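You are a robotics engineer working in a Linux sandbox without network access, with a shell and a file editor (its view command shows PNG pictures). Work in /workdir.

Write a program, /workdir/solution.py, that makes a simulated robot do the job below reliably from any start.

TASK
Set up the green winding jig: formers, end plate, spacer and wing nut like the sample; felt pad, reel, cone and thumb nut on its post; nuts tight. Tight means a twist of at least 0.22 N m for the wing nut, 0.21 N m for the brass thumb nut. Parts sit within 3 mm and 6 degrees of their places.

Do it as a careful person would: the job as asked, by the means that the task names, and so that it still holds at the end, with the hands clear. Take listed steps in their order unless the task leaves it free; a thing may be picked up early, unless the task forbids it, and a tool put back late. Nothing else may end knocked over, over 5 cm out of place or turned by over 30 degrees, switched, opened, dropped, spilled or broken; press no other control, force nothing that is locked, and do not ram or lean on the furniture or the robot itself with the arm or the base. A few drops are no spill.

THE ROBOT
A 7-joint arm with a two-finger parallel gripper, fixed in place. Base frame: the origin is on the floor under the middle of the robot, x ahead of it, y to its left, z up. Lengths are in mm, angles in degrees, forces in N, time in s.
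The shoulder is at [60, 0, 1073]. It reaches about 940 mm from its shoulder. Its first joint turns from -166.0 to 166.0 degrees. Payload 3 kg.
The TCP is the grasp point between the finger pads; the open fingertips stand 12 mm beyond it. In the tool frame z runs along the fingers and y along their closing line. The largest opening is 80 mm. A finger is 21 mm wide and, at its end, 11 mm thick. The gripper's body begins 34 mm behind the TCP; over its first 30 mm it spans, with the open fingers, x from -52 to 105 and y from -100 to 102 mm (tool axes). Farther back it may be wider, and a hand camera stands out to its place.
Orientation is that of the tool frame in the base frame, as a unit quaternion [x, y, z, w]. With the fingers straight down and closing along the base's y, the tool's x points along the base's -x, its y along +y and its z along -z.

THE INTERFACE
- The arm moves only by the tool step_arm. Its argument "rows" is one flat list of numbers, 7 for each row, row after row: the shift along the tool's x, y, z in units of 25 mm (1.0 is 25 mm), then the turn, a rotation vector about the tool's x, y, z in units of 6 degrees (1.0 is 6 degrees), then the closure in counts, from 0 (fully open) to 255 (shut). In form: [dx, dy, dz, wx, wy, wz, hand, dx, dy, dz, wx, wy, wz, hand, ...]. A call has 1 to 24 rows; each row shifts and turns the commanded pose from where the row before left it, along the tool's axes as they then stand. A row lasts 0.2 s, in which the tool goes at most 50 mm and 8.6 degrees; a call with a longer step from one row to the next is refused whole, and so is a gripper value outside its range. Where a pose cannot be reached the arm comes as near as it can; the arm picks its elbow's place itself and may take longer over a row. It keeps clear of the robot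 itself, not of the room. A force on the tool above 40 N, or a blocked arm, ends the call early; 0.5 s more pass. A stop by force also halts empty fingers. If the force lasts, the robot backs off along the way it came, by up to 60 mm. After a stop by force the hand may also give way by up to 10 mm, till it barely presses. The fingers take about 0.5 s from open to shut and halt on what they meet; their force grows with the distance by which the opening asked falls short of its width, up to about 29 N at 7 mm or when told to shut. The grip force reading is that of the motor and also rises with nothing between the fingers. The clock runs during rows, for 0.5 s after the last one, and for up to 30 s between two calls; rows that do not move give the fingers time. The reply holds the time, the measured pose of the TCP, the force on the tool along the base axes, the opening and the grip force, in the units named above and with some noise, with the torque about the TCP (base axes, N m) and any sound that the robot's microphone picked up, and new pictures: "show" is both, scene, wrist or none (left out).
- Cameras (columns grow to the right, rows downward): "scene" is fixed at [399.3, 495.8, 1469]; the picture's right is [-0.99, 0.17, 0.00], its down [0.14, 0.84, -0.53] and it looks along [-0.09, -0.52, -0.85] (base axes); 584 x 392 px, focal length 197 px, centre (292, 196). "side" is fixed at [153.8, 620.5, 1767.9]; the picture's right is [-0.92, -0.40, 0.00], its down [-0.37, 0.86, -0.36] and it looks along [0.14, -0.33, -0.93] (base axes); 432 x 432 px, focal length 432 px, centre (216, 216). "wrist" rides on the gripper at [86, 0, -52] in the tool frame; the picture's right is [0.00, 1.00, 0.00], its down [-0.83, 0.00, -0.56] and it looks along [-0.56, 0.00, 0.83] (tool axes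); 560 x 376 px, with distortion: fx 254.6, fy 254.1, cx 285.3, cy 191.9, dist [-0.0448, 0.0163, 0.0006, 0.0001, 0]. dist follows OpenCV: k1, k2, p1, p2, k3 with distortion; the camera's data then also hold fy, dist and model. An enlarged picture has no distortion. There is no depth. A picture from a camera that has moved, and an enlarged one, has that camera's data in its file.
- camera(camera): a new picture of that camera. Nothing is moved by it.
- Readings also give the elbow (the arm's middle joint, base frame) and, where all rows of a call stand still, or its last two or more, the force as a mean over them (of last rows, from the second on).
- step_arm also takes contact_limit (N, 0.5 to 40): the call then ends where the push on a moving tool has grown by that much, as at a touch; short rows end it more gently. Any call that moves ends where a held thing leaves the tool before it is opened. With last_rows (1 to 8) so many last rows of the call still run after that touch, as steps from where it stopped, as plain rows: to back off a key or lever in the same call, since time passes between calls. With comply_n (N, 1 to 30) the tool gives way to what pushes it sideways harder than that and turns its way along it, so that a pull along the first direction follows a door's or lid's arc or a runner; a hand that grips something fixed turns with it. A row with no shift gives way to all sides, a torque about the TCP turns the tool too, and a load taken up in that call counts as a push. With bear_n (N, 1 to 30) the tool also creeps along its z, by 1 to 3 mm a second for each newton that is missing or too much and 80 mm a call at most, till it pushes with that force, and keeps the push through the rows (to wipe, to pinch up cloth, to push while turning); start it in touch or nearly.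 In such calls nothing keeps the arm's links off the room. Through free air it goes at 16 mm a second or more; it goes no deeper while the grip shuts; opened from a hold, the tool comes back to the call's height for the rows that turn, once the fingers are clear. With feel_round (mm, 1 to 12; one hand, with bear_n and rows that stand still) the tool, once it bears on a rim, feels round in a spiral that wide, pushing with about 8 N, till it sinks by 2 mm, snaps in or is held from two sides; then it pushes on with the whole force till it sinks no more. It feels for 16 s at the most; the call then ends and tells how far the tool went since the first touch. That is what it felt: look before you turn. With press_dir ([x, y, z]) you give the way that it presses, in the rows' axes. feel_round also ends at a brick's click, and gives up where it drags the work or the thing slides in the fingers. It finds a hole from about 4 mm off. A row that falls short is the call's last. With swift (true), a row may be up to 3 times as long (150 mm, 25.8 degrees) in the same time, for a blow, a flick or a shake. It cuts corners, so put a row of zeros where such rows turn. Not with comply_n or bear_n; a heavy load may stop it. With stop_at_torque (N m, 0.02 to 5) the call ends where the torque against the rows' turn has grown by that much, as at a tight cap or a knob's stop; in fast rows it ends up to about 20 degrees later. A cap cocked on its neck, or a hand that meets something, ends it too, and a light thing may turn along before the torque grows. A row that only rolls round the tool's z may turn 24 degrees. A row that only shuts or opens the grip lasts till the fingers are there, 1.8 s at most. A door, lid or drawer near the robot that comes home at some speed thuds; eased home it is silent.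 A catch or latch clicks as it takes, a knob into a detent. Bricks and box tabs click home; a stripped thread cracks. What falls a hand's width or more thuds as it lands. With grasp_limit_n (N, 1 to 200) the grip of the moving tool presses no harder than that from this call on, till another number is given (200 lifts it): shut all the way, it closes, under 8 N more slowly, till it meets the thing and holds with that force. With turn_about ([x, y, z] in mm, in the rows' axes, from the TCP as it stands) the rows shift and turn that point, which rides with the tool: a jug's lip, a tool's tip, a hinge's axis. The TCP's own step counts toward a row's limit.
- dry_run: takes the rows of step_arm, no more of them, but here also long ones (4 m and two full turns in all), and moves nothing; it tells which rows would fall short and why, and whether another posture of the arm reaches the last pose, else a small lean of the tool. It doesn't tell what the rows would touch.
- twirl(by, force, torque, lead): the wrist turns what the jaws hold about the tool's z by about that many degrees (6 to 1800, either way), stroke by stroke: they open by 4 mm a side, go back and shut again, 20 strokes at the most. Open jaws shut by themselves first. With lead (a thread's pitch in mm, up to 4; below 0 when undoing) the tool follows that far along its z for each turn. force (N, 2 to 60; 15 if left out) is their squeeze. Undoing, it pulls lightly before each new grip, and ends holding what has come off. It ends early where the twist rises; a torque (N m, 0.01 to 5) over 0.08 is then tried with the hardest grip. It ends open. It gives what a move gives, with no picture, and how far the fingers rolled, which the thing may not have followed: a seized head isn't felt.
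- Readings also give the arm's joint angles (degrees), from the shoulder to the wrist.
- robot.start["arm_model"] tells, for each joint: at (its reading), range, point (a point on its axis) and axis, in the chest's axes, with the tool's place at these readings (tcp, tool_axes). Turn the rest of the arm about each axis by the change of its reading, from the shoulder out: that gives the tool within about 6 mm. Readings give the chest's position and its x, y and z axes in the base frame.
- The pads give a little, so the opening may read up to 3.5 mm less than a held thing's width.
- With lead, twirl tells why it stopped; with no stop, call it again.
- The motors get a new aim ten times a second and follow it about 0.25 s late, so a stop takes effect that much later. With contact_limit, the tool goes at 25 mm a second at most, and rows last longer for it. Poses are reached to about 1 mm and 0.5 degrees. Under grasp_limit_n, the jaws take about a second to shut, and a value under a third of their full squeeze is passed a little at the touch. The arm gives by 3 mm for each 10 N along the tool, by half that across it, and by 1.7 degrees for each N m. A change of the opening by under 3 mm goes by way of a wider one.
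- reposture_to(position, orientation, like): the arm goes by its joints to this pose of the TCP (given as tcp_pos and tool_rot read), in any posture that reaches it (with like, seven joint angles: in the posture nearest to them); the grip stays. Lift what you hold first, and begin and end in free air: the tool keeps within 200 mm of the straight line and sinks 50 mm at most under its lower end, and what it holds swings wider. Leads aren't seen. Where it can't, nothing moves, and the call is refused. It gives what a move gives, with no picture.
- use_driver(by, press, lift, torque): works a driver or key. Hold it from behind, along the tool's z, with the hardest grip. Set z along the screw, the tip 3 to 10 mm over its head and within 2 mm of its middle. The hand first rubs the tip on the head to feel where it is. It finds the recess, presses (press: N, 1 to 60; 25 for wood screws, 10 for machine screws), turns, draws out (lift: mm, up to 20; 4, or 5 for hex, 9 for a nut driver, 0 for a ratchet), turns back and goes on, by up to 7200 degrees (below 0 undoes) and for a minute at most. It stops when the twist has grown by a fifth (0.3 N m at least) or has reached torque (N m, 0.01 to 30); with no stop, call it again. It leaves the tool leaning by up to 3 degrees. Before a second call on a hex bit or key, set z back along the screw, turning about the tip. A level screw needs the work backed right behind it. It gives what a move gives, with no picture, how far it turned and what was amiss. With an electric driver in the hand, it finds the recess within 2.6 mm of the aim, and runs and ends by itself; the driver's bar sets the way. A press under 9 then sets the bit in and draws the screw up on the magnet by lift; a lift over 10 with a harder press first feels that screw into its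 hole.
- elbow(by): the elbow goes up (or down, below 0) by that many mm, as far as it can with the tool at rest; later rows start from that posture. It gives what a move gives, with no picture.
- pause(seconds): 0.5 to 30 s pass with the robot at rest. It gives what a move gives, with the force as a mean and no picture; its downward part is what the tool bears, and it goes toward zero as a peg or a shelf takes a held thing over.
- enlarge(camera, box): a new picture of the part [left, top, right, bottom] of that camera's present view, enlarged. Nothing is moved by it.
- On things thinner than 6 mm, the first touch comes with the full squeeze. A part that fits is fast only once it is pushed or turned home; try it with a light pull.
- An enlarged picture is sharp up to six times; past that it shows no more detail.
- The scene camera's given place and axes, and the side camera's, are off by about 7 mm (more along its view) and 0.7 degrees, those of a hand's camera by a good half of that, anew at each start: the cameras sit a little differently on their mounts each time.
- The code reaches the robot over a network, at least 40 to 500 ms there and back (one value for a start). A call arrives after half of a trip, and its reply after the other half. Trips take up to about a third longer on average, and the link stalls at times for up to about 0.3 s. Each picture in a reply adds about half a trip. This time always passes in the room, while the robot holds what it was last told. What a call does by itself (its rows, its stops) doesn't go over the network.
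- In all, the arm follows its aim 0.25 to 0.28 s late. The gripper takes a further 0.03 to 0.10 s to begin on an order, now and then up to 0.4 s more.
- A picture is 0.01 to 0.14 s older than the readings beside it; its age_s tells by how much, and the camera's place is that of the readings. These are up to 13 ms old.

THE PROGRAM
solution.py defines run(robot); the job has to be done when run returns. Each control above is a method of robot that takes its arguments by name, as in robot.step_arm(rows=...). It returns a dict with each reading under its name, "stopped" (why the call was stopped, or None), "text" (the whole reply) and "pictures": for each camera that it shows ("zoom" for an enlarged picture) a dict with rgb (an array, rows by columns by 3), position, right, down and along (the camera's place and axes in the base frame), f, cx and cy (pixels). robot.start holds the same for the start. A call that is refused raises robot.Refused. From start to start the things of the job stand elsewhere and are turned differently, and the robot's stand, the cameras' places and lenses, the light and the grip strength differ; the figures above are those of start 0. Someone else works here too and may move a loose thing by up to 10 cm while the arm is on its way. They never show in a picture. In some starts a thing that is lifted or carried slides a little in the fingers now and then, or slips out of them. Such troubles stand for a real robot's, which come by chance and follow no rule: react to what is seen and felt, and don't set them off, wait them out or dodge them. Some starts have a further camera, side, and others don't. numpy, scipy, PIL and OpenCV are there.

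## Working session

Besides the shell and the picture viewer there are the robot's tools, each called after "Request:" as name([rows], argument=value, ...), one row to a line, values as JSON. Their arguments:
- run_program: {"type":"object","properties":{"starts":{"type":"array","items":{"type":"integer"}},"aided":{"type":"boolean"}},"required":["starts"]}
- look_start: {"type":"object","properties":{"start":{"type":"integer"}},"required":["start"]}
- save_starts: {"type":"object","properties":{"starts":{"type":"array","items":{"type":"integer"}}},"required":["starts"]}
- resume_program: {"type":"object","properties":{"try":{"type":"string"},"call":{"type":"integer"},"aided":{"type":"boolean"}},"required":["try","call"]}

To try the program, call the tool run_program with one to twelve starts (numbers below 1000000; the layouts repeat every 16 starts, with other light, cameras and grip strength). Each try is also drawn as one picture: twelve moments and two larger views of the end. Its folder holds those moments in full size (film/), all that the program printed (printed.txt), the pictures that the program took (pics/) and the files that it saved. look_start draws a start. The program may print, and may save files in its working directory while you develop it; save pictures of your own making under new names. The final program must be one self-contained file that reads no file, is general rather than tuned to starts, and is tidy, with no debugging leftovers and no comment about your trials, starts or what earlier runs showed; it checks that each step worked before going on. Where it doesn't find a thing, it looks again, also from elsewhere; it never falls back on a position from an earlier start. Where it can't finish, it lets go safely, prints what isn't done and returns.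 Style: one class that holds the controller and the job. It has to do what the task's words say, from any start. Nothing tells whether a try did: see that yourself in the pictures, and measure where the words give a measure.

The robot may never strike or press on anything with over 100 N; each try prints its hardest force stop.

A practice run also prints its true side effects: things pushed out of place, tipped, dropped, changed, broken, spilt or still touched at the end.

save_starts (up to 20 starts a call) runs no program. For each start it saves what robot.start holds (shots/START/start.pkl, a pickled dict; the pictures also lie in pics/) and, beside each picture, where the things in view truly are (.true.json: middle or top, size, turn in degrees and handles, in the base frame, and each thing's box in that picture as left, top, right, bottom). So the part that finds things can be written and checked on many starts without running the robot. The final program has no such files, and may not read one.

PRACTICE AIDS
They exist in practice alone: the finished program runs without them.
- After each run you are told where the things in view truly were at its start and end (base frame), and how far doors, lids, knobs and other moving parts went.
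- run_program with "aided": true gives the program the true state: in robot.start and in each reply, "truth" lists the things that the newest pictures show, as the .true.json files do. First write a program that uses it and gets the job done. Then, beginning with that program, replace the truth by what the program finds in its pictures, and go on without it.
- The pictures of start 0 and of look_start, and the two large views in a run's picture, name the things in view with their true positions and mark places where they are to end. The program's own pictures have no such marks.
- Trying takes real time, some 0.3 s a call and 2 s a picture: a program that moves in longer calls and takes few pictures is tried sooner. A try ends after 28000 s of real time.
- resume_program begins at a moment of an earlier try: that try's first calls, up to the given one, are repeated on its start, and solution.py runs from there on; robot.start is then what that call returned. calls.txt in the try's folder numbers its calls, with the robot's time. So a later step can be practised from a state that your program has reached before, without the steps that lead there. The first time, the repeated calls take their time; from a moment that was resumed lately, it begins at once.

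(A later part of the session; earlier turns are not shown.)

```bash
cd /workdir && cat src/e_handle.py
```

```text
    # ------------------------------------------------------------ handling parts

    def pick_up(self, part):
        """Take the part from where it lies, after a last look at it; tell if it is in the hand."""
        hills = self.hills(self.relief(self.things(part)))
        grasp = self.plan_grasp(part, hills)
        if not grasp:
            return False
        part.failed_grasps.append(grasp.tool)
        if not self.approach(self.hover_over(hills, grasp.tool, grasp.opening), grasp.opening):
            return False
        guesses = [part.frame] if part.reversible else [part.frame, overturned(part, part.frame)]
        seen, _ = self.look_again(part, guesses, reach=6)
        if seen.support < .5 or not is_near(seen.frame, part.frame, 15, 45):
            self.lose(part, place_of(part.frame))
            return False
        target, part.frame = seen.frame @ inv(part.frame) @ grasp.tool, seen.frame
        if self.follow([backed(target, norm(place_of(self.aim) - place_of(grasp.tool)))]) or self.lower(target) > 2.5:
            return False
        self.set_jaws(0)
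        self.lose(part, place_of(part.frame))
        if not part.width - 5 < self.opening < grasp.span + 3:
            self.set_jaws(grasp.opening)
            return False
        part.failed_grasps.pop()
        self.held = Record(part=part, hold=grasp.hold, width=self.opening)
        return True

    def approach(self, hover, opening):
        """Come down from above to the pose, with the jaws this wide; tell if that went through."""
        if not self.swing(hover):
            return False
        self.set_jaws(opening)
        return not self.follow([hover])

    def still_holds(self):
        """Whether the held part is still between the fingers; if not, it is looked for next under the hand."""
        if self.held and (self.opening < self.held.part.width - 6 or 'left the tool' in str(self.reply['stopped'])):
            self.lose(self.held.part, place_of(self.tool))
            self.held = None
            self.rise()
        return self.held is not None

    def carry(self, target, hills):
        """Take the held part to above the target, clear of everything on the way; tell if it got there."""
        start, part = self.aim, self.held.part
        corners = self.route(place_of(start), place_of(target), part.shape.radius)
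        lengths = np.append(0, np.cumsum(norm(np.diff(corners, axis=0)[:, :2], axis=1) + 1))
        turn = (wrapped(bearing_of(place_of(target) - SHOULDER) - bearing_of(place_of(start) - SHOULDER))
                + self.joints[6] - self.posture(target)[6])
        turn += wrapped(yaw_of(target) - yaw_of(start) - turn)
        rest = rotation_of(inv(spin(turn * Z) @ start) @ target)
        shares = np.linspace(0, 1, int(max(lengths[-1] / 28, (abs(turn) + norm(rest)) / 7.5)) + 2)
        places = interpolate.interp1d(lengths / lengths[-1], corners, axis=0)(shares)
        path = [pose(place, share * turn * Z) @ spin(rotation_of(start)) @ spin(share * rest)
                for place, share in zip(places, shares)]
        load = np.vstack([finger_skin(round(self.opening)), moved(self.held.hold, part.shape.points)])
        needed = np.maximum(self.bench + 75, [
            tool[2, 3] + self.shortfall(hills, np.vstack([moved(tool, load), body_of(tool)]))[-1] for tool in path])
        heights = np.minimum(np.maximum.accumulate(needed), np.maximum.accumulate(needed[::-1])[::-1])
        heights = ndimage.maximum_filter(heights, 3)
        path = [raised(tool, height - tool[2, 3]) for tool, height in zip(path, heights)]
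        stopped = any(self.posture(tool, spare=0) is None for tool in path) or self.follow(path, pace=40)
        if stopped and self.still_holds():
            stopped = not self.swing(target) or self.follow(path[-1:])
        return self.still_holds() and not stopped

    def measure_hold(self):
        """Measure the held part's pose in the hand; tell if it shows there."""
        part, upright = self.held.part, spin(180 * X)
        frame = upright @ self.held.hold
        view = self.picture(moved(self.tool @ self.held.hold, part.shape.middle), part.shape.radius + 10)
        view.frame = upright @ inv(self.tool) @ view.frame
        pivot, fits = pose(moved(frame, part.grip * Z)), []
        for pitches, freedom in (([0], (5, 5, 5, .001, .001, .001)), (range(-48, 49, 6), (5, 5, 5, .5, 20, .5))):
            guesses = [pivot @ spin(pitch * Y) @ inv(pivot) @ frame for pitch in pitches]
            guesses = sweep(part.shape, [view], guesses, 9, np.arange(-9, 5.), cell=.6, keep=3)
            fits.append(best_fit(part.shape, guesses + [frame], [view], freedom))
        best = fits[1] if fits[1].support > fits[0].support + .08 else fits[0]
        if best.support > .45:
            self.held.hold = upright @ best.frame
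        return best.support > .45

    def let_go(self):
        self.set_jaws(self.held.width + 14)
        self.held = None

    def landing(self, load, hills):
        """The tool's pose that stands the held part, as upright as the hand can, on a free spot; or None."""
        part, hold = self.held.part, self.held.hold
        lean = np.clip(lean_of(inv(hold)), *LEAN_LIMITS)
        for spot in self.free_spots(part):
            options = []
            for turn in range(-180, 180, 20):
                tool = pointing_down((0, 0, 0), yaw_of(self.tool) + turn, lean)
                middle, lowest = moved(tool @ hold, part.shape.middle), moved(tool, load)[:, 2].min()
                tool = pose(spot - (*middle[:2], lowest - .5)) @ tool
                options.append((self.crowding(hills, tool, self.opening + 14) + abs(turn) / 180, tool))
            for cost, tool in sorted(options, key=lambda option: option[0]):
                if cost < 8 and self.reaches(tool):
                    return tool
        return None

    def set_down(self):
        """Put the held part down on a free spot, or else under the hand; then see how it lies."""
        part, hold = self.held.part, self.held.hold
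        hills = self.hills(self.relief(self.things()))
        load = np.vstack([moved(hold, part.shape.corners), finger_skin(round(self.opening))])
        tool = self.landing(load, hills)
        if tool is None or not self.carry(tool, hills) or self.follow([self.hover_over(hills, tool, self.opening)]):
            tool = self.aim
        if self.still_holds():
            self.lower(raised(tool, self.bench - moved(tool, load)[:, 2].min() + .5))
            self.let_go()
            self.lose(part, np.append(moved(self.tool @ hold, part.shape.middle)[:2], self.bench))
            self.examine(part, part.last_place)

    def yaw_for_pin(self, part):
        """The held part's yaw on the jig that leaves the hand most room as it goes down the pin; or None."""
        if part.stroke:
            return self.wrist_room(part)[0] - yaw_of(self.jig) - yaw_of(inv(self.held.hold))
        heights = self.relief(self.things())
        axis = np.round(cells(self.grid, place_of(self.seat_of(part)))).astype(int).tolist()
        hills = self.hills(cv2.circle(heights, axis, int(45 / self.grid.cell), 0, cv2.FILLED))
        options = []
        for yaw in (90, 270) if part.period else range(0, 360, 10):
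            tool = self.deepest(part, yaw)
            joints = self.posture(tool)
            if joints is not None:
                detour = abs(joints[6] - self.joints[6]) / 300
                options.append((self.crowding(hills, tool, self.opening + 14) + detour, yaw))
        return min(options)[1] if options else None

    def deepest(self, part, yaw):
        """The tool's pose with the held part on its seat or in the thread's start, or the palm just over the pin."""
        tool = self.seat_of(part, yaw) @ inv(self.held.hold)
        if part.stroke:
            return raised(tool, part.pin.tip - NUT_ENTRY - part.seat)
        return raised(tool, max(0, self.bench + part.pin.tip - PALM + 2 - tool[2, 3]))

    def put_on_pin(self):
        """Carry the held part to its pin and slide it down, or start it on the thread; tell if it is on."""
        part = self.held.part
        yaw = self.yaw_for_pin(part)
        if yaw is None:
            return False
        above = raised(self.seat_of(part, yaw), part.pin.tip + 5 - part.seat)
        if not self.carry(above @ inv(self.held.hold), self.hills(self.relief(self.things()))):
            return False
        for _ in range(3):
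            if not (self.still_holds() and self.measure_hold() and self.is_mountable(part, self.held.hold)):
                break
            start = above @ inv(self.held.hold)
            if not self.follow([start], pace=10) and self.slide_on(part, self.deepest(part, yaw)):
                return True
            if self.still_holds():
                self.follow([raised(self.aim, start[2, 3] + 15 - self.aim[2, 3])], pace=15)
        return False

    def slide_on(self, part, target):
        """Go down the pin to the target, feeling for the way where the part catches; tell if it got there."""
        push, width, tolerance = (6, 2, 1.5) if part.stroke else (8, 3, 3.5)
        left, before = self.lower(target), np.inf
        while self.still_holds() and tolerance < left < before - 1:
            self.send([self.row()] * 4, bear_n=push, feel_round=width)
            left, before = self.tool[2, 3] - target[2, 3], left
        if not self.held or left > tolerance:
            return False
        if part.stroke:
            self.roll(self.wrist_room(part)[1], bear_n=3)
        elif before < np.inf:
            self.follow([raised(target, left + 1)])
        return True

    def install(self, part):
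        """Get the part to its seat, each time going on from how it is seen to lie; tell if it sits there."""
        for _ in range(14):
            if part.frame is None and not self.find(part):
                break
            height = self.height_on_pin(part)
            if height is not None and height < part.leeway:
                part.frame, part.mounted = part.frame if part.stroke else self.seat_of(part), True
                break
            if height is not None and part.stroke and height < part.pin.tip - part.seat:
                self.run_down(part, height)
            elif self.pick_up(part):
                if self.is_mountable(part, self.held.hold) and self.put_on_pin():
                    self.let_go()
                    self.look_at_pin(part)
                elif self.still_holds():
                    self.set_down()
        return part.mounted

    # ------------------------------------------------------------ the nuts

    def wrist_room(self, nut):
        """The tool's first yaw and the length for strokes that keep off the spindle and the wrist's stops."""
        low, high = self.chain.range[6]
        outward = bearing_of(place_of(self.seat_of(nut)) - SHOULDER) + 180 - (low + high) / 2
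        middle = wrapped(outward - yaw_of(self.jig) - 180) if nut.pin is POST else -25
        limit = (high - low) / 2.25
        first, last = np.clip([middle - nut.stroke / 2, middle + nut.stroke / 2], -limit, limit)
        return outward - first, last - first

    def roll(self, degrees, lead=0, pace=23, **options):
        """Turn the hand about its axis, above 0 to tighten, as it goes down by lead; tell if a twist ended it."""
        count = int(abs(degrees) / pace) + 1
        return 'torque' in str(self.send([self.row(lead / count * Z, degrees / count * Z)] * count, **options))

    def grip_nut(self, nut):
        """Take hold of the nut on its pin, square to any wings; tell if it is between the fingers."""
        yaw, _ = self.wrist_room(nut)
        yaw -= (yaw - yaw_of(nut.frame)) % nut.period if nut.period else 0
        height = max(self.height_on_pin(nut), 0) + nut.tip_height + FINGERTIP
        grip = pointing_down(place_of(self.seat_of(nut)) + height * Z, yaw)
        if not self.approach(raised(grip, 30), 2 * nut.shape.radius + 10) or self.lower(grip) > 2.5:
            return False
        self.set_jaws(0)
        return abs(self.opening - nut.width) < 5

    def grip_again(self, nut):
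        """Open the jaws, turn back toward the start of a stroke as far as any wings allow, and shut them."""
        turned = self.turned(nut)
        self.set_jaws(2 * nut.shape.radius + 10)
        self.roll(-nut.period * ((turned + 20) // nut.period) if nut.period else -turned)
        self.set_jaws(0)

    def turned(self, nut):
        """How far the hand has come in its stroke."""
        return (self.wrist_room(nut)[0] - yaw_of(self.aim) + 45) % 360 - 45

    def turn_on(self, nut, way):
        """Screw the gripped nut on by this many mm, stroke by stroke; tell if it met its seat before that."""
        _, stroke = self.wrist_room(nut)
        lowest = self.seat_of(nut)[2, 3] + nut.tip_height + FINGERTIP
        left = 360 * way / THREAD_PITCH
        while left > 0:
            if self.turned(nut) > stroke - 10:
                self.grip_again(nut)
            degrees = min(stroke - self.turned(nut), left)
            lead = np.clip(self.aim[2, 3] - lowest, 0, THREAD_PITCH * degrees / 360)
            if self.roll(degrees, lead, stop_at_torque=.15):
                return True
            left -= degrees
        return False

    def leave_nut(self, nut):
        self.set_jaws(2 * nut.shape.radius + 10)
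        self.look_at_pin(nut)

    def run_down(self, nut, height):
        """Screw the nut from this height down to just above its seat."""
        if self.grip_nut(nut):
            self.turn_on(nut, height - 1.3)
        self.leave_nut(nut)

    def twist_tight(self, nut):
        """Turn the seated nut slowly to well past tight; where the pads slip before that, feel if it is tight."""
        for share in (1.7, 1.7, 1.2):
            self.grip_again(nut)
            if self.roll(100, pace=2.2, stop_at_torque=share * nut.twist):
                return True
        return False

    def tighten(self, nut):
        """Screw the nut home and twist it; tell if it was felt to be tight and is seen on its seat."""
        for _ in range(3):
            if not self.install(nut):
                break
            tight = self.grip_nut(nut) and self.turn_on(nut, 5) and self.twist_tight(nut)
            self.leave_nut(nut)
            nut.mounted = False
            if tight and self.install(nut):
                return True
        return False

    # ------------------------------------------------------------ the job

    def is_in_the_way(self, part):
        """Whether the part leans or lies on something, or will be hemmed in by the time that it is needed."""
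        if tilt_of(part.frame) > 1 or part.frame[2, 3] > self.bench + 3:
            return True
        now, later = (self.plan_grasp(part, self.hills(self.relief(self.with_mounted(parts, part))))
                      for parts in ([], self.parts[:self.parts.index(part)]))
        return now and (not later or later.cost > now.cost + 3)

    def clear_the_way(self):
        """Move the parts that are in the way to free spots, the highest first."""
        known = [part for part in self.parts[1:] if part.frame is not None]
        for part in sorted(known, key=lambda part: -moved(part.frame, part.shape.middle)[2]):
            for _ in range(4):
                if (part.frame is None and not self.find(part)) or not self.is_in_the_way(part):
                    break
                if self.pick_up(part):
                    self.set_down()

    def work(self):
        """Do the job as far as it goes, and strike what is done off the list."""
        views = self.find_jig()
        if views:
            self.map_bench(views)
            self.clear_the_way()
            for stack in self.stacks:
                for part in takewhile(self.install, stack):
                    self.to_do.remove(f'mounting the {part.name}')
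            for *_, nut in self.stacks:
                if nut.mounted and self.tighten(nut):
                    self.to_do.remove(f'tightening the {nut.name}')

    def run(self):
        try:
            self.work()
        except self.robot.Refused as refusal:
            print('The robot refused a move:', refusal)
            if self.held:
                self.set_down()
        self.set_jaws(80)
        self.rise()
        print('Not done: ' + '; '.join(self.to_do) if self.to_do else 'The jig is set up and both nuts are tight.')


def run(robot):
    JigSetup(robot).run()
```

```bash
cd /workdir && python3 sm.py runs/038_start96 | cut -c1-900; python3 sm.py runs/038_start105 | cut -c1-900; ls runs/038_start96 | head -30; sed -n '/#355/,/#366/p' runs/038_start96/log.txt | cut -c1-220 | head -80
```

```text
start96 survey x x |clear p(thumbnut) x set_down p(cone) x set_down |largeforme p |largeforme p |smallforme p |smallforme PICKFAIL find p f |endplate p DROP put_on_pin-FAIL X X find p measure_hold-FAIL put_on_pin-FAIL x set_down p f |space p |wingnut p put_on_pin-FAIL x set_down p run_down |feltpad p |reel p DROP put_on_pin-FAIL X X X X X X X X X survey X X X X X X X X X X X survey X X X X X X X X X X X find-FAIL ||T wingnut |wingnut |wingnut END real 1604 cpu 186
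start105 survey x x |clear p(thumbnut) x set_down p(cone) x set_down p(endplate) x set_down p(endplate) x set_down p(endplate) x set_down p(endplate) x set_down |largeforme p f |largeforme p f |smallforme p |smallforme p f |endplate p f |space p |wingnut p x set_down p run_down |feltpad p x set_down p f |reel p DROP put_on_pin-FAIL X X X find PICKFAIL find p |cone p DROP put_on_pin-FAIL find p |thumbnut p run_down ||T wingnut |wingnut |wingnut ||T thumbnut |thumbnut |thumbnut END real 1400 cpu 100
calls.txt
film
film.png
log.txt
pics
printed.txt
solution.py
state_end_plate_176.pkl
state_felt_pad_338.pkl
state_large_former_113.pkl
state_largest_former_99.pkl
state_reel_353.pkl
state_small_former_128.pkl
state_smallest_former_144.pkl
state_spacer_248.pkl
state_wing_nut_263.pkl
state_wing_nut_630.pkl
state_wing_nut_660.pkl
v001.pkl
v002.pkl
v003.pkl
v004.pkl
v005.pkl
v006.pkl
v007.pkl
v008.pkl
v009.pkl
v010.pkl
v011.pkl
v012.pkl
         #355 repo 0  t631 <597.3 315.6 1004.5 y-150.2 t0.3> F [-1.2, 0.2, -0.9] Tz -0.04 w 56.8 0.2 q [29, 16, 2, 107, 0, 57, 1]  
           err [0.4, -0.4, -0.7] [0.2, 0.2, -0.1]
         #356 step 1  t632 <597.4 315.7 1004.7 y-150.1 t0.1> F [0.2, 0.5, -0.5] Tz 0.0 w 67.9 0.1 q [29, 16, 2, 107, -1, 57, 1]  
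           err [0.5, -0.3, -0.5] [0.1, 0.0, 0.0]
         #357 step 4  t633 <596.9 316.4 848.4 y-150.1 t0.1> F [0.5, -0.2, 1.0] Tz -0.01 w 67.9 0.0 q [30, 30, 0, 111, 0, 39, 1]  
           err [-0.0, 0.4, 0.2] [0.1, 0.0, 0.0]
         > look_again reel [<602.1 319.0 760.2 y134.9 t0.0>] reach=6
           = sweep  [<601.3 318.2 760.2 y134.9 t0.0>]
           = fit [view90] {frame=<602.2 318.7 760.2 y134.9 t0.0> support=0.80 evidence=238.57}
         < look_again [{frame=<602.2 318.7 760.2 y134.9 t0.0> support=0.80 evidence=238.57} view90] cpu 0.0 real 865
         #359 step 1  t634 <596.5 316.3 847.9 y-150.1 t0.1> F [0.4, -0.4, 0.2] Tz -0.03 w 67.9 0.0 q [30, 30, 0, 111, 0, 38, 1]  
           err [-0.5, 0.6, -0.3] [0.1, 0.0, 0.0]
         > lower <597.0 315.7 802.2 y-150.1 t0.0> 
           #360 step 10 {'contact_limit': 4} t637 <597.1 315.3 802.0 y-150.1 t0.1> F [0.1, 0.8, 0.1] Tz 0.02 w 67.9 0.1 q [30, 36, 0, 110, 0, 34, 1]  
             err [0.1, -0.4, -0.2] [0.1, 0.0, 0.0]
         < lower -0.19 cpu 0.0 real 868
         #361 step 1  t639 <596.9 315.6 801.7 y-150.1 t0.1> F [0.9, 0.7, 0.3] Tz 0.02 w 52.4 23.3 q [30, 36, 0, 110, 0, 34, 1]  
           err [-0.1, -0.1, -0.5] [0.0, -0.1, 0.0]
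       < pick_up True cpu 0.6 real 870
       > put_on_pin  
         > yaw_for_pin reel 
         < yaw_for_pin 80 cpu 0.3 real 870
         > carry <247.9 511.2 901.7 y-70.0 t0.0> array 
           > route [597.0, 315.7, 802.2] [247.9, 511.2, 901.7] 34.93 
           < route array cpu 0.1 real 870
           #362 step 19  t644 <261.5 500.1 921.9 y-73.4 t0.0> F [-0.8, 1.9, 0.0] Tz -0.01 w 0.0 6.6 q [44, 12, 24, 129, -7, 41, -33] stopped in row 19: the held thing left the tool; the commanded pose is 
             STOPTEXT stopped in row 19: the held thing left the tool; the commanded pose is now the measured one
           #363 step 3  t645 <263.2 499.0 1005.0 y-73.5 t0.1> F [0.2, -0.4, 0.0] Tz 0.05 w 0.0 18.6 q [42, 3, 26, 126, -2, 52, -37]  
             err [1.7, -1.1, -0.2] [0.1, -0.1, -0.1]
         < carry False cpu 0.2 real 878
       < put_on_pin False cpu 0.6 real 878
       > find reel 
         > examine_stacks reel [[felt pad reel cone thumb nut]] 
           > examine reel [245.9, 516.8, 772.2] 34 
             > view_round [245.9, 516.8, 806.2] 84.93 array 3 
               #364 repo 0  t648 <104.0 568.3 1006.0 y-20.2 t45.0> F [-1.0, 0.1, 0.4] Tz -0.04 w 0.0 18.0 q [98, 20, 0, 105, -39, 83, -47]  
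                 err [0.1, 0.4, 0.8] [0.2, -0.0, -0.2]
               #366 repo 0  t650 <291.7 499.8 1032.1 y-19.6 t8.2> F [0.9, -0.5, 0.2] Tz 0.05 w 0.0 18.7 q [68, 4, -5, 120, 10, 58, -103]  
```

```bash
cd /workdir && cat src/a_geometry.py src/c_arm.py
```

```text
"""Set up the green winding jig.

The hand camera finds the jig and the parts by fitting solid models to the edges in its pictures.
Lengths are in mm, angles in degrees, forces in N and twists in N m; poses are 4 x 4 matrices.
"""
from functools import lru_cache
from itertools import product, takewhile
from types import SimpleNamespace as Record

import cv2
import numpy as np
from numpy.linalg import inv, norm
from scipy import fft, interpolate, ndimage, optimize
from scipy.sparse.csgraph import dijkstra
from scipy.spatial.transform import Rotation

X, Y, Z = np.eye(3)


# ---------------------------------------------------------------- poses

def pose(position=(0, 0, 0), rotation=(0, 0, 0)):
    """The pose with this position and rotation vector."""
    matrix = np.eye(4)
    matrix[:3, :3] = cv2.Rodrigues(np.radians(np.asarray(rotation, float)))[0]
    matrix[:3, 3] = position
    return matrix


def spin(rotation):
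    return pose(rotation=rotation)


def place_of(frame):
    return frame[:3, 3]


def rotation_of(frame):
    return np.degrees(Rotation.from_matrix(frame[:3, :3]).as_rotvec())


def bearing_of(vector):
    return np.degrees(np.arctan2(vector[1], vector[0]))


def yaw_of(frame):
    return bearing_of(frame[:3, 0])


def tilt_of(frame):
    return np.degrees(np.arccos(np.clip(frame[2, 2], -1, 1)))


def lean_of(tool):
    """How far a tool that points down is turned about its closing line; above 0 its camera is raised."""
    return np.degrees(np.arctan2(tool[2, 0], -tool[2, 2]))


def raised(frame, height):
    return pose(height * Z) @ frame


def backed(tool, distance):
    """The tool's pose drawn back, as straight up as the plane of its jaws allows."""
    return pose(distance * unit(Z - tool[2, 1] * tool[:3, 1])) @ tool


def moved(frame, points):
    return np.asarray(points, float) @ frame[:3, :3].T + frame[:3, 3]


def unit(vectors):
    return vectors / (norm(vectors, axis=-1, keepdims=True) + 1e-12)


def wrapped(degrees, period=360):
    return (degrees + period / 2) % period - period / 2


def is_near(frame, other, distance, angle):
    change = inv(frame) @ other
    return norm(place_of(change)) < distance and norm(rotation_of(change)) < angle


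def pointing_down(position, yaw, lean=0):
    """The tool's pose with the fingers down and the camera toward yaw."""
    return pose(position, yaw * Z) @ spin(180 * X) @ spin(lean * Y)


# ---------------------------------------------------------------- models

def oval(radius, z, half_length=None):
    """A level circle, or an oval with straight sides along x."""
    t = (np.arange(32) + .5) * np.pi / 16
    stretch = 0 if half_length is None else half_length - radius
    x, y = radius / np.cos(np.pi / 32) * np.array([np.cos(t), np.sin(t)])
    return np.column_stack([x + stretch * np.sign(x), y, 0 * t + z])


def oblong(x0, x1, y0, y1, z):
    return np.array([[x0, y0, z], [x1, y0, z], [x1, y1, z], [x0, y1, z]], float)


def disc(radius, z0, z1, half_length=None, x=0, y=0):
    return tuple(oval(radius, z, half_length) + (x, y, 0) for z in (z0, z1))


def block(x0, x1, y0, y1, z0, z1):
    return oblong(x0, x1, y0, y1, z0), oblong(x0, x1, y0, y1, z1)


def model(solids, mouths=(), spacing=2.):
    """Edge samples and face planes of convex solids, each given by two rings of corners.

    A mouth is the rim of a hole, with the normal of the face that it lies in.
    """
    edges, planes = [], []
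    for low, high in solids:
        middle = (low.mean(0) + high.mean(0)) / 2
        cap = unit(np.cross(low[1] - low[0], low[2] - low[1]))
        cap *= np.sign(cap @ (high[0] - low[0]))
        sides = unit(np.cross(np.roll(low, -1, 0) - low, high - low))
        sides *= np.sign(((low - middle) * sides).sum(1))[:, None]
        normals = np.vstack([sides, -cap, cap])
        planes.append((normals, (normals * np.vstack([low, low[0], high[0]])).sum(1)))
        for i in range(len(low)):
            edges += [(low[i - 1], low[i], sides[i - 1], -cap), (high[i - 1], high[i], sides[i - 1], cap),
                      (low[i], high[i], sides[i - 1], sides[i])]
    edges += [(rim[i - 1], rim[i], normal, normal) for rim, normal in mouths for i in range(len(rim))]
    samples = []
    for start, end, left, right in edges:
        count = int(np.ceil(norm(end - start) / spacing))
        sharp = left is right or left @ right < .85
        samples += [[*start + (end - start) * (i + .5) / count, *(end - start) / count, *left, *right, sharp]
                    for i in range(count)]
    samples = np.array(samples)
    corners = np.vstack([np.vstack(solid) for solid in solids] + [rim for rim, _ in mouths])
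    middle = (corners.min(0) + corners.max(0)) / 2
    return Record(points=samples[:, :3], steps=samples[:, 3:6], left=samples[:, 6:9], right=samples[:, 9:12],
                  sharp=samples[:, 12] > 0, solids=solids, planes=planes, corners=corners, middle=middle,
                  radius=norm(corners - middle, axis=1).max())


def hidden(shape, points, eye, slack=.25):
    """Which points the shape hides from the eye (all in the shape's frame)."""
    behind = np.zeros(len(points), bool)
    for normals, offsets in shape.planes:
        depth = offsets - slack - points @ normals.T
        rate = (eye - points) @ normals.T
        crossing = depth / np.where(np.abs(rate) < 1e-9, 1e-9, rate)
        enters = np.where(rate <= -1e-9, crossing, 0).max(1)
        leaves = np.where(rate > -1e-9, crossing, 1).min(1)
        behind |= np.maximum(enters, 0) < np.minimum(leaves, 1)
    return behind


def outline(shape, frame, eye, screens=()):
    """The edge samples of a shape that show from the eye; screens are (shape, pose) in front of it."""
    own_eye = moved(inv(frame), eye)
    sight = own_eye - shape.points
    left, right = (sight * shape.left).sum(1) > 0, (sight * shape.right).sum(1) > 0
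    shown = np.flatnonzero(np.where(shape.sharp, left | right, left != right))
    shown = shown[~hidden(shape, shape.points[shown], own_eye)]
    for screen, screen_frame in screens:
        into = inv(screen_frame)
        shown = shown[~hidden(screen, moved(into @ frame, shape.points[shown]), moved(into, eye))]
    return shape.points[shown], shape.steps[shown]


def skin(solids, spacing):
    """Points all over the faces of six-sided solids."""
    points = []
    for low, high in solids:
        edges = low[1] - low[0], low[3] - low[0], high[0] - low[0]
        shares = np.array(list(product(*[np.linspace(0, 1, int(norm(edge) / spacing) + 2) for edge in edges])))
        u, v, w = shares[(shares % 1 == 0).any(1)].T[..., None]
        a, b, c, d = low[:, None] + w * (high - low)[:, None]
        points.append((1 - v) * (a + u * (b - a)) + v * (d + u * (c - d)))
    return np.vstack(points)


def ball(radius, spacing, centre=(0, 0, 0)):
    """Points spread evenly over a sphere."""
    heights = np.linspace(-1, 1, int(4 * np.pi * (radius / spacing) ** 2))
    ring = np.sqrt(1 - heights ** 2) * np.exp(2.4j * np.arange(len(heights)))
    return radius * np.column_stack([ring.real, ring.imag, heights]) + centre


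def fingers(opening):
    """The solids of the fingers, in the tool frame."""
    def section(side, inner, outer, z):
        return oblong(-10.5, 10.5, side * (opening / 2 + inner), side * (opening / 2 + outer), z)
    links = [((0, 12, -4), (0, 11, 12)), ((6, 26, -22), (5, 14, -4)), ((6, 27, -34), (6, 26, -22))]
    return [(section(side, *back), section(side, *front)) for side in (-1, 1) for back, front in links]


@lru_cache
def finger_skin(opening):
    return skin(fingers(opening), 3.5)


def make_part(name, solids, hole, colour, width, grip, **more):
    """A part stands on z = 0; the pads take it across its width at the height grip.

    face is the height of the top round its hole, period the turn after which it looks the same (0 if round),
    sink how far it dips into the part below, tip_height the lowest that the fingertips may reach beside it,
    flat half the length of its straight sides, turns and slides the ways to take it,
    and stroke and twist, for a nut, how far and how hard to turn it.
    """
    traits = dict(face=solids[-1][1][0, 2], period=0, reversible=False, sink=0, tip_height=1.5, flat=0,
                  turns=range(0, 360, 15), slides=(0, -6, 6), stroke=0, twist=0)
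    part = Record(name=name, colour=colour, width=width, grip=grip, frame=None, last_place=None, mounted=False,
                  failed_grasps=[], **{**traits, **more})
    part.shape = model(solids, [(hole + part.face * Z, Z), (hole, -Z)], spacing=2.5 if width > 30 else 1.5)
    return part


def make_stacks():
    """The parts for the spindle, as on the sample, and those for the post, each from the bottom up.

    leeway is how far above its seat a part may be left on its pin, for the next part to press it down.
    """
    slot = oblong(-8.35, 8.35, -4.35, 4.35, 0)
    oblong_grips = dict(period=180, flat=17, slides=(0, -14, 14),
                        turns=[side + skew for side in (0, 180) for skew in range(-24, 25, 12)])
    wing = np.array([[5.3, 0, 8.5], [13.5, 0, 17.5], [17.6, 0, 16.3], [18.4, 0, 11], [11.5, 0, 3.5], [8, 0, 2.5]])
    wings = [(wing * [side, 1, 1] - 1.7 * Y, wing * [side, 1, 1] + 1.7 * Y) for side in (-1, 1)]
    sizes = {'largest': (38, 58), 'large': (34, 53), 'small': (30, 48), 'smallest': (26, 43)}
    spindle = [
        *[make_part(f'{size} former', [disc(radius, 0, 2, length), disc(radius - 10, 2, 15, length - 10)], slot,
                    'wood', 2 * radius - 20, 9.5, tip_height=4, **oblong_grips)
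          for size, (radius, length) in sizes.items()],
        make_part('end plate', [disc(23, 0, 10, 40)], slot, 'brown', 46, 5, reversible=True, **oblong_grips),
        make_part('spacer', [disc(10.7, 0, 16)], oval(5.2, 0), 'grey', 22, 8, reversible=True, tip_height=3),
        make_part('wing nut', [*wings, disc(7.9, 0, 8.5)], oval(4.7, 0), 'grey', 16, 6, period=180,
                  turns=range(0, 360, 90), stroke=180, twist=.22)]
    post = [
        make_part('felt pad', [disc(22.15, 1, 7)], oval(5, 0), 'red', 44, 4, face=8, reversible=True),
        make_part('reel', [disc(27, 0, 2.5), disc(23.7, 2.5, 41.5), disc(27, 41.5, 44)], oval(6.9, 0), 'grey', 54, 42,
                  reversible=True),
        make_part('cone', [(oval(5.25, 0), oval(6.75, 6)), disc(14, 6, 16)], oval(4.9, 0), 'black', 28, 11,
                  sink=6, tip_height=7),
        make_part('thumb nut', [disc(8.5, 0, 4), disc(14, 4, 14)], oval(5.1, 0), 'brass', 30, 10,
                  tip_height=5.5, stroke=132, twist=.21)]
    for pin, stack in ((SPINDLE, spindle), (POST, post)):
        height = pin.seat
        for part in stack:
            part.pin, part.seat = pin, height - part.sink
            height = part.seat + part.face
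            out_of_reach = pin.tip - PALM - part.seat - max(part.grip, part.tip_height + FINGERTIP)
            part.leeway = 3 if part.stroke else 5.5 + max(out_of_reach, 0)
    return spindle, post


def attitudes(part, tilts):
    """The ways that the part may lie with these tilts, as poses that put its middle on the origin."""
    return [spin(azimuth * Z) @ spin(tilt * Y) @ spin(turn * Z) @ pose(-part.shape.middle)
            for tilt in tilts
            for azimuth in np.linspace(0, 360, max(1, round(20 * np.sin(np.radians(tilt)))), endpoint=False)
            for turn in range(0, part.period or 1, 30 if tilt % 180 else 10)]


def overturned(part, frame):
    return frame @ pose(part.shape.middle, 180 * X) @ pose(-part.shape.middle)


def squared(part, frame):
    """The pose made level if it nearly is, with the choices that the part's symmetry leaves made one way."""
    attitude = frame @ spin(180 * X) if part.reversible and frame[2, 2] < 0 else frame
    axis, tilt = attitude[:3, 2], tilt_of(attitude)
    if np.radians(tilt) * part.shape.radius < 2.3:
        attitude = spin(yaw_of(frame) * Z)
    elif not part.period:
        attitude = spin(bearing_of(axis) * Z) @ spin(tilt * Y)
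    return pose(moved(frame, part.shape.middle), rotation_of(attitude)) @ pose(-part.shape.middle)


BASE_HEIGHT = 12
SPINDLE = Record(x=49.5, seat=52, tip=150)
POST = Record(x=-70.5, seat=20, tip=94.5)
JIG = model([block(-106.6, 106.6, -54.4, 54.4, 0, 12), block(-15, 25, -15, 15, 12, 36),
             disc(28, 12, 44.5, x=SPINDLE.x), disc(35.7, 44.5, SPINDLE.seat, x=SPINDLE.x),
             block(SPINDLE.x - 3.75, SPINDLE.x + 3.75, -7.8, 7.8, SPINDLE.seat, 120.3),
             disc(3.8, 120.3, SPINDLE.tip, x=SPINDLE.x),
             disc(23.8, 12, POST.seat, x=POST.x), disc(3.9, POST.seat, POST.tip, x=POST.x),
             *[disc(5.2, 12, 14, x=x, y=y) for x in (-97.4, 97.4) for y in (-44.9, 44.9)]], spacing=4)
THREAD_PITCH, NUT_ENTRY = 1.25, 4.5
USUAL_BENCH = 760
COLOURS = {  # the ranges of brightness, red over green and blue over green, where the bench has 1
    'wood': ((.35, 2), (1.1, 1.45), (.52, .82)), 'brown': ((.15, 1), (1.28, 2.1), (.66, 1.02)),
    'red': ((.15, 1), (2, 6), (.6, 1.3)), 'brass': ((.12, 2), (.95, 1.45), (.1, .66)),
    'black': ((0, .52), (.84, 1.16), (.84, 1.16)), 'grey': ((.2, 3), (.88, 1.14), (.86, 1.14))}

SHOULDER = np.array([60., 0, 1073])
CAMERA = pose((86, 0, -52), -34.2 * Y) @ spin(90 * Z)
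FINGERTIP, PALM = 12, 34
BODY_SKIN = np.vstack([
    skin([(oblong(-31, 31, -101, 101, -75), oblong(-27, 27, -101, 101, -PALM)), block(-52, -30, -30, 30, -100, -44),
          block(30, 92, -18, 18, -100, -46), block(92, 106, -18, 18, -100, -54)], 6),
    skin([block(-52, 52, -52, 52, -250, -100)], 12), *[ball(54, 7, (0, y, -86)) for y in (-53, 0, 53)]])
WRIST_SKIN = ball(63, 10)
LEAN_LIMITS = (-33, 40)
TRAVEL_HEIGHT, HOVER = 245, 46
MARGINS = np.array([0, 1.5, 3, 6, 12, 24])


def body_of(tool):
    """Points all over the hand's body and the wrist, which bulges to one side of the forearm."""
    forearm = unit((place_of(tool) - SHOULDER) * (1, 1, 0)) - 1.1 * Z
    side = unit(np.cross(tool[:3, 2], forearm))
    wrist = moved(tool, -207 * Z) - 88 * np.cross(side, tool[:3, 2]) + WRIST_SKIN
    return np.vstack([moved(tool, BODY_SKIN), wrist, wrist - 88 * side])


class JigSetup:
    """The arm's controller and the job."""

    def __init__(self, robot):
        self.robot = robot
        self.chain = Record(**{key: np.array(value, float) for key, value in robot.start['arm_model'].items()})
        self.chest = np.array(robot.start['chest position'], float)
        self.read(robot.start)
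        self.aim, self.closure = self.tool, 0
        self.mount, self.white = np.eye(4), np.ones(3, np.float32)
        self.bench, self.surveys = USUAL_BENCH, 0
        self.jig = self.grid = self.clutter = self.worktop = None
        self.stacks = make_stacks()
        self.parts = [part for stack in self.stacks for part in stack]
        self.held = None
        self.to_do = ([f'mounting the {part.name}' for part in self.parts]
                      + [f'tightening the {stack[-1].name}' for stack in self.stacks])

    # ------------------------------------------------------------ the arm

    def read(self, reply):
        """Take in a reply; tell why its call was stopped, if it was."""
        self.reply = reply
        self.tool = pose(reply['tcp_pos'], np.degrees(Rotation.from_quat(reply['tool_rot']).as_rotvec()))
        self.joints = np.array(reply['joint angles'], float)
        self.opening = reply['width']
        return reply['stopped']

    def forward(self, joints):
        """The tool's pose at these joint angles, and its rate of change with each."""
        frame, points, axes = pose(self.chest), [], []
        for point, axis, change in zip(self.chain.point, unit(self.chain.axis), joints - self.chain.at):
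            points.append(moved(frame, point))
            axes.append(frame[:3, :3] @ axis)
            frame = frame @ pose(point, axis * change) @ pose(-point)
        tool = pose(self.chain.tcp)
        tool[:3, :3] = self.chain.tool_axes.T
        tool = frame @ tool
        return tool, np.hstack([np.radians(np.cross(axes, place_of(tool) - points)), 4 * np.array(axes)]).T

    def posture(self, target, spare=15):
        """Joint angles with the elbow up that reach the target with the wrist spare from its stops; or None."""
        bearing = bearing_of(place_of(target) - SHOULDER)
        joints = np.array([bearing, 25, 0, 100, 0, 55, bearing + 180 - yaw_of(target)])
        low, high = self.chain.range.T
        for _ in range(25):
            tool, rates = self.forward(joints)
            error = np.append(place_of(target) - place_of(tool), 4 * rotation_of(target @ inv(tool)))
            if norm(error) < 1:
                joints[6] = wrapped(joints[6] - (low[6] + high[6]) / 2) + (low[6] + high[6]) / 2
                return joints if low[6] + spare < joints[6] < high[6] - spare else None
            rates[:, 2] *= .3
            step = rates.T @ np.linalg.solve(rates @ rates.T + .1 * np.eye(6), error) * [1, 1, .3, 1, 1, 1, 1]
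            joints += step * min(1, 25 / np.abs(step).max())
            joints[:6] = np.clip(joints[:6], low[:6] + [3, 3, 3, 30, 3, 5], high[:6] - 3)
        return None

    def overhead(self, target):
        """The pose at travel height above the target."""
        return raised(target, max(0, self.bench + TRAVEL_HEIGHT - target[2, 3]))

    def reaches(self, target):
        """Whether the arm gets to the target and to above it, with the hand's body clear of the bench."""
        return body_of(target)[:, 2].min() > self.bench + 2 and all(
            self.posture(tool) is not None for tool in (target, self.overhead(target)))

    def row(self, shift=(0, 0, 0), turn=(0, 0, 0)):
        return np.array([*np.divide(shift, 25), *np.divide(turn, 6), self.closure])

    def send(self, rows, **options):
        """Run rows and keep track of the commanded pose; tell why they ended early, if they did."""
        for first in range(0, len(rows), 24):
            batch = rows[first:first + 24]
            stopped = self.read(self.robot.step_arm(rows=np.ravel(batch).tolist(), show='none', **options))
            for row in batch:
                self.aim = self.aim @ pose(25 * row[:3], 6 * row[3:6])
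            if 'bear_n' in options:
                self.aim = raised(self.aim, self.tool[2, 3] - self.aim[2, 3])
            if stopped or not is_near(self.tool, self.aim, 12, 7):
                self.aim = self.tool
                return stopped or 'the arm fell short'
        return None

    def follow(self, waypoints, pace=45, **options):
        """Go through the poses in straight lines, by at most pace a row; tell why that was stopped, if it was."""
        rows, here = [], self.aim
        for there in waypoints:
            change = inv(here) @ there
            shift, turn = place_of(change), rotation_of(change)
            count = int(max(norm(shift) / pace, norm(turn) / 8)) + 1
            rows += [self.row(moved(spin(-turn * i / count), shift / count), turn / count) for i in range(count)]
            here = there
        return self.send(rows, **options)

    def lower(self, target):
        """Go down to the target or to a touch that is felt twice; tell how far above the target that is."""
        stopped = self.follow([target], pace=5, contact_limit=4)
        if 'force' in str(stopped) and self.tool[2, 3] > target[2, 3] + 1.5:
            self.follow([target], pace=5, contact_limit=4)
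        return self.tool[2, 3] - target[2, 3]

    def rise(self):
        if self.tool[2, 3] < self.bench + TRAVEL_HEIGHT - 15:
            self.follow([raised(self.aim, 8), self.overhead(self.aim)])

    def swing(self, target):
        """Rise and go above the target by the joints, which also puts the elbow up; tell if that went through."""
        target = self.overhead(target)
        joints = self.posture(target, spare=8)
        if joints is None:
            return False
        self.rise()
        try:
            stopped = self.read(self.robot.reposture_to(
                position=place_of(target).tolist(), orientation=Rotation.from_matrix(target[:3, :3]).as_quat().tolist(),
                like=joints.tolist()))
        except self.robot.Refused:
            return False
        self.aim = self.tool if stopped else target
        return not stopped

    def set_jaws(self, opening):
        self.closure = int(np.clip(round((80 - opening) / 80 * 255), 0, 255))
        self.send([self.row()])

    # ------------------------------------------------------------ taking pictures

    def picture(self, centre=None, span=None):
        """The hand camera's view, or an enlarged one that shows span to each side of a point."""
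        if centre is None:
            reply = self.robot.camera(camera='wrist')
        else:
            whole = self.robot.start['pictures']['wrist']
            camera, limits = self.tool @ CAMERA @ self.mount, np.array(whole['rgb'].shape[1::-1])
            spot = pixels(np.array([[whole['f'], 0, whole['cx']], [0, whole['f'], whole['cy']], Z]), camera, centre)
            half = max(span * whole['f'] / norm(centre - place_of(camera)), 31) * np.array([1.3, 1])
            half = np.minimum(half, limits / 2)
            spot = np.clip(spot, half, limits - half)
            reply = self.robot.enlarge(camera='wrist', box=[int(side) for side in (*spot - half, *spot + half)])
        view = self.corrected(make_view(next(iter(reply['pictures'].values()))))
        slack = (6 if self.clutter is None else 1) * np.array(list(product((-1, 1), repeat=3)))
        for solid in fingers(self.opening):
            corners = (np.vstack(solid)[:, None] + slack).reshape(-1, 3)
            cover(view.clear, pixels(view.lens, view.frame, moved(self.tool, corners)), 0)
        return view

    def corrected(self, view):
        """The view with the camera's measured mount, and its colours as shares of the bench's."""
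        view.frame, view.rgb = view.frame @ self.mount, view.rgb / self.white
        return view

    def sight(self, point, distance, turn, lean):
        """Bring the camera to this distance from the point, turned from the way outward; tell if it got there."""
        tool = pointing_down((0, 0, 0), bearing_of(point - SHOULDER) + turn, lean)
        return self.swing(pose(point - moved(tool, place_of(CAMERA) + distance * moved(spin(-20 * Y), Z))) @ tool)

    def view_from_above(self, spots, height=330):
        """Whole pictures straight down onto each of the spots, or as near to them as the arm gets."""
        views, visited = [], []
        self.set_jaws(80)
        for spot in spots:
            outward = (spot - SHOULDER)[:2]
            spot = np.append(SHOULDER[:2] + unit(outward) * np.clip(norm(outward), 340, 770), self.bench)
            if all(norm(spot - other) > 80 for other in visited) and self.sight(spot, height, -90, 20):
                visited.append(spot)
                views.append(self.picture())
        return views

    def view_round(self, point, span, stations, count):
        """Up to count enlarged pictures of the point, from those stations (turn, lean) that the arm gets to."""
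        views = []
        for turn, lean in stations:
            if len(views) < count and self.sight(point, 300, turn, lean):
                views.append(self.picture(point, span))
        return views

    def survey(self):
        """Pictures of all the bench round the jig, each time from somewhat other places."""
        self.surveys += 1
        shift = moved(spin(137 * self.surveys * Z), 60 * X) * (self.surveys > 1)
        return self.view_from_above([moved(self.jig, shift + (x, y, 0)) for i, x in enumerate(np.linspace(280, -600, 6))
                                     for y in (130, -50, -230)[::(-1) ** i]])
```

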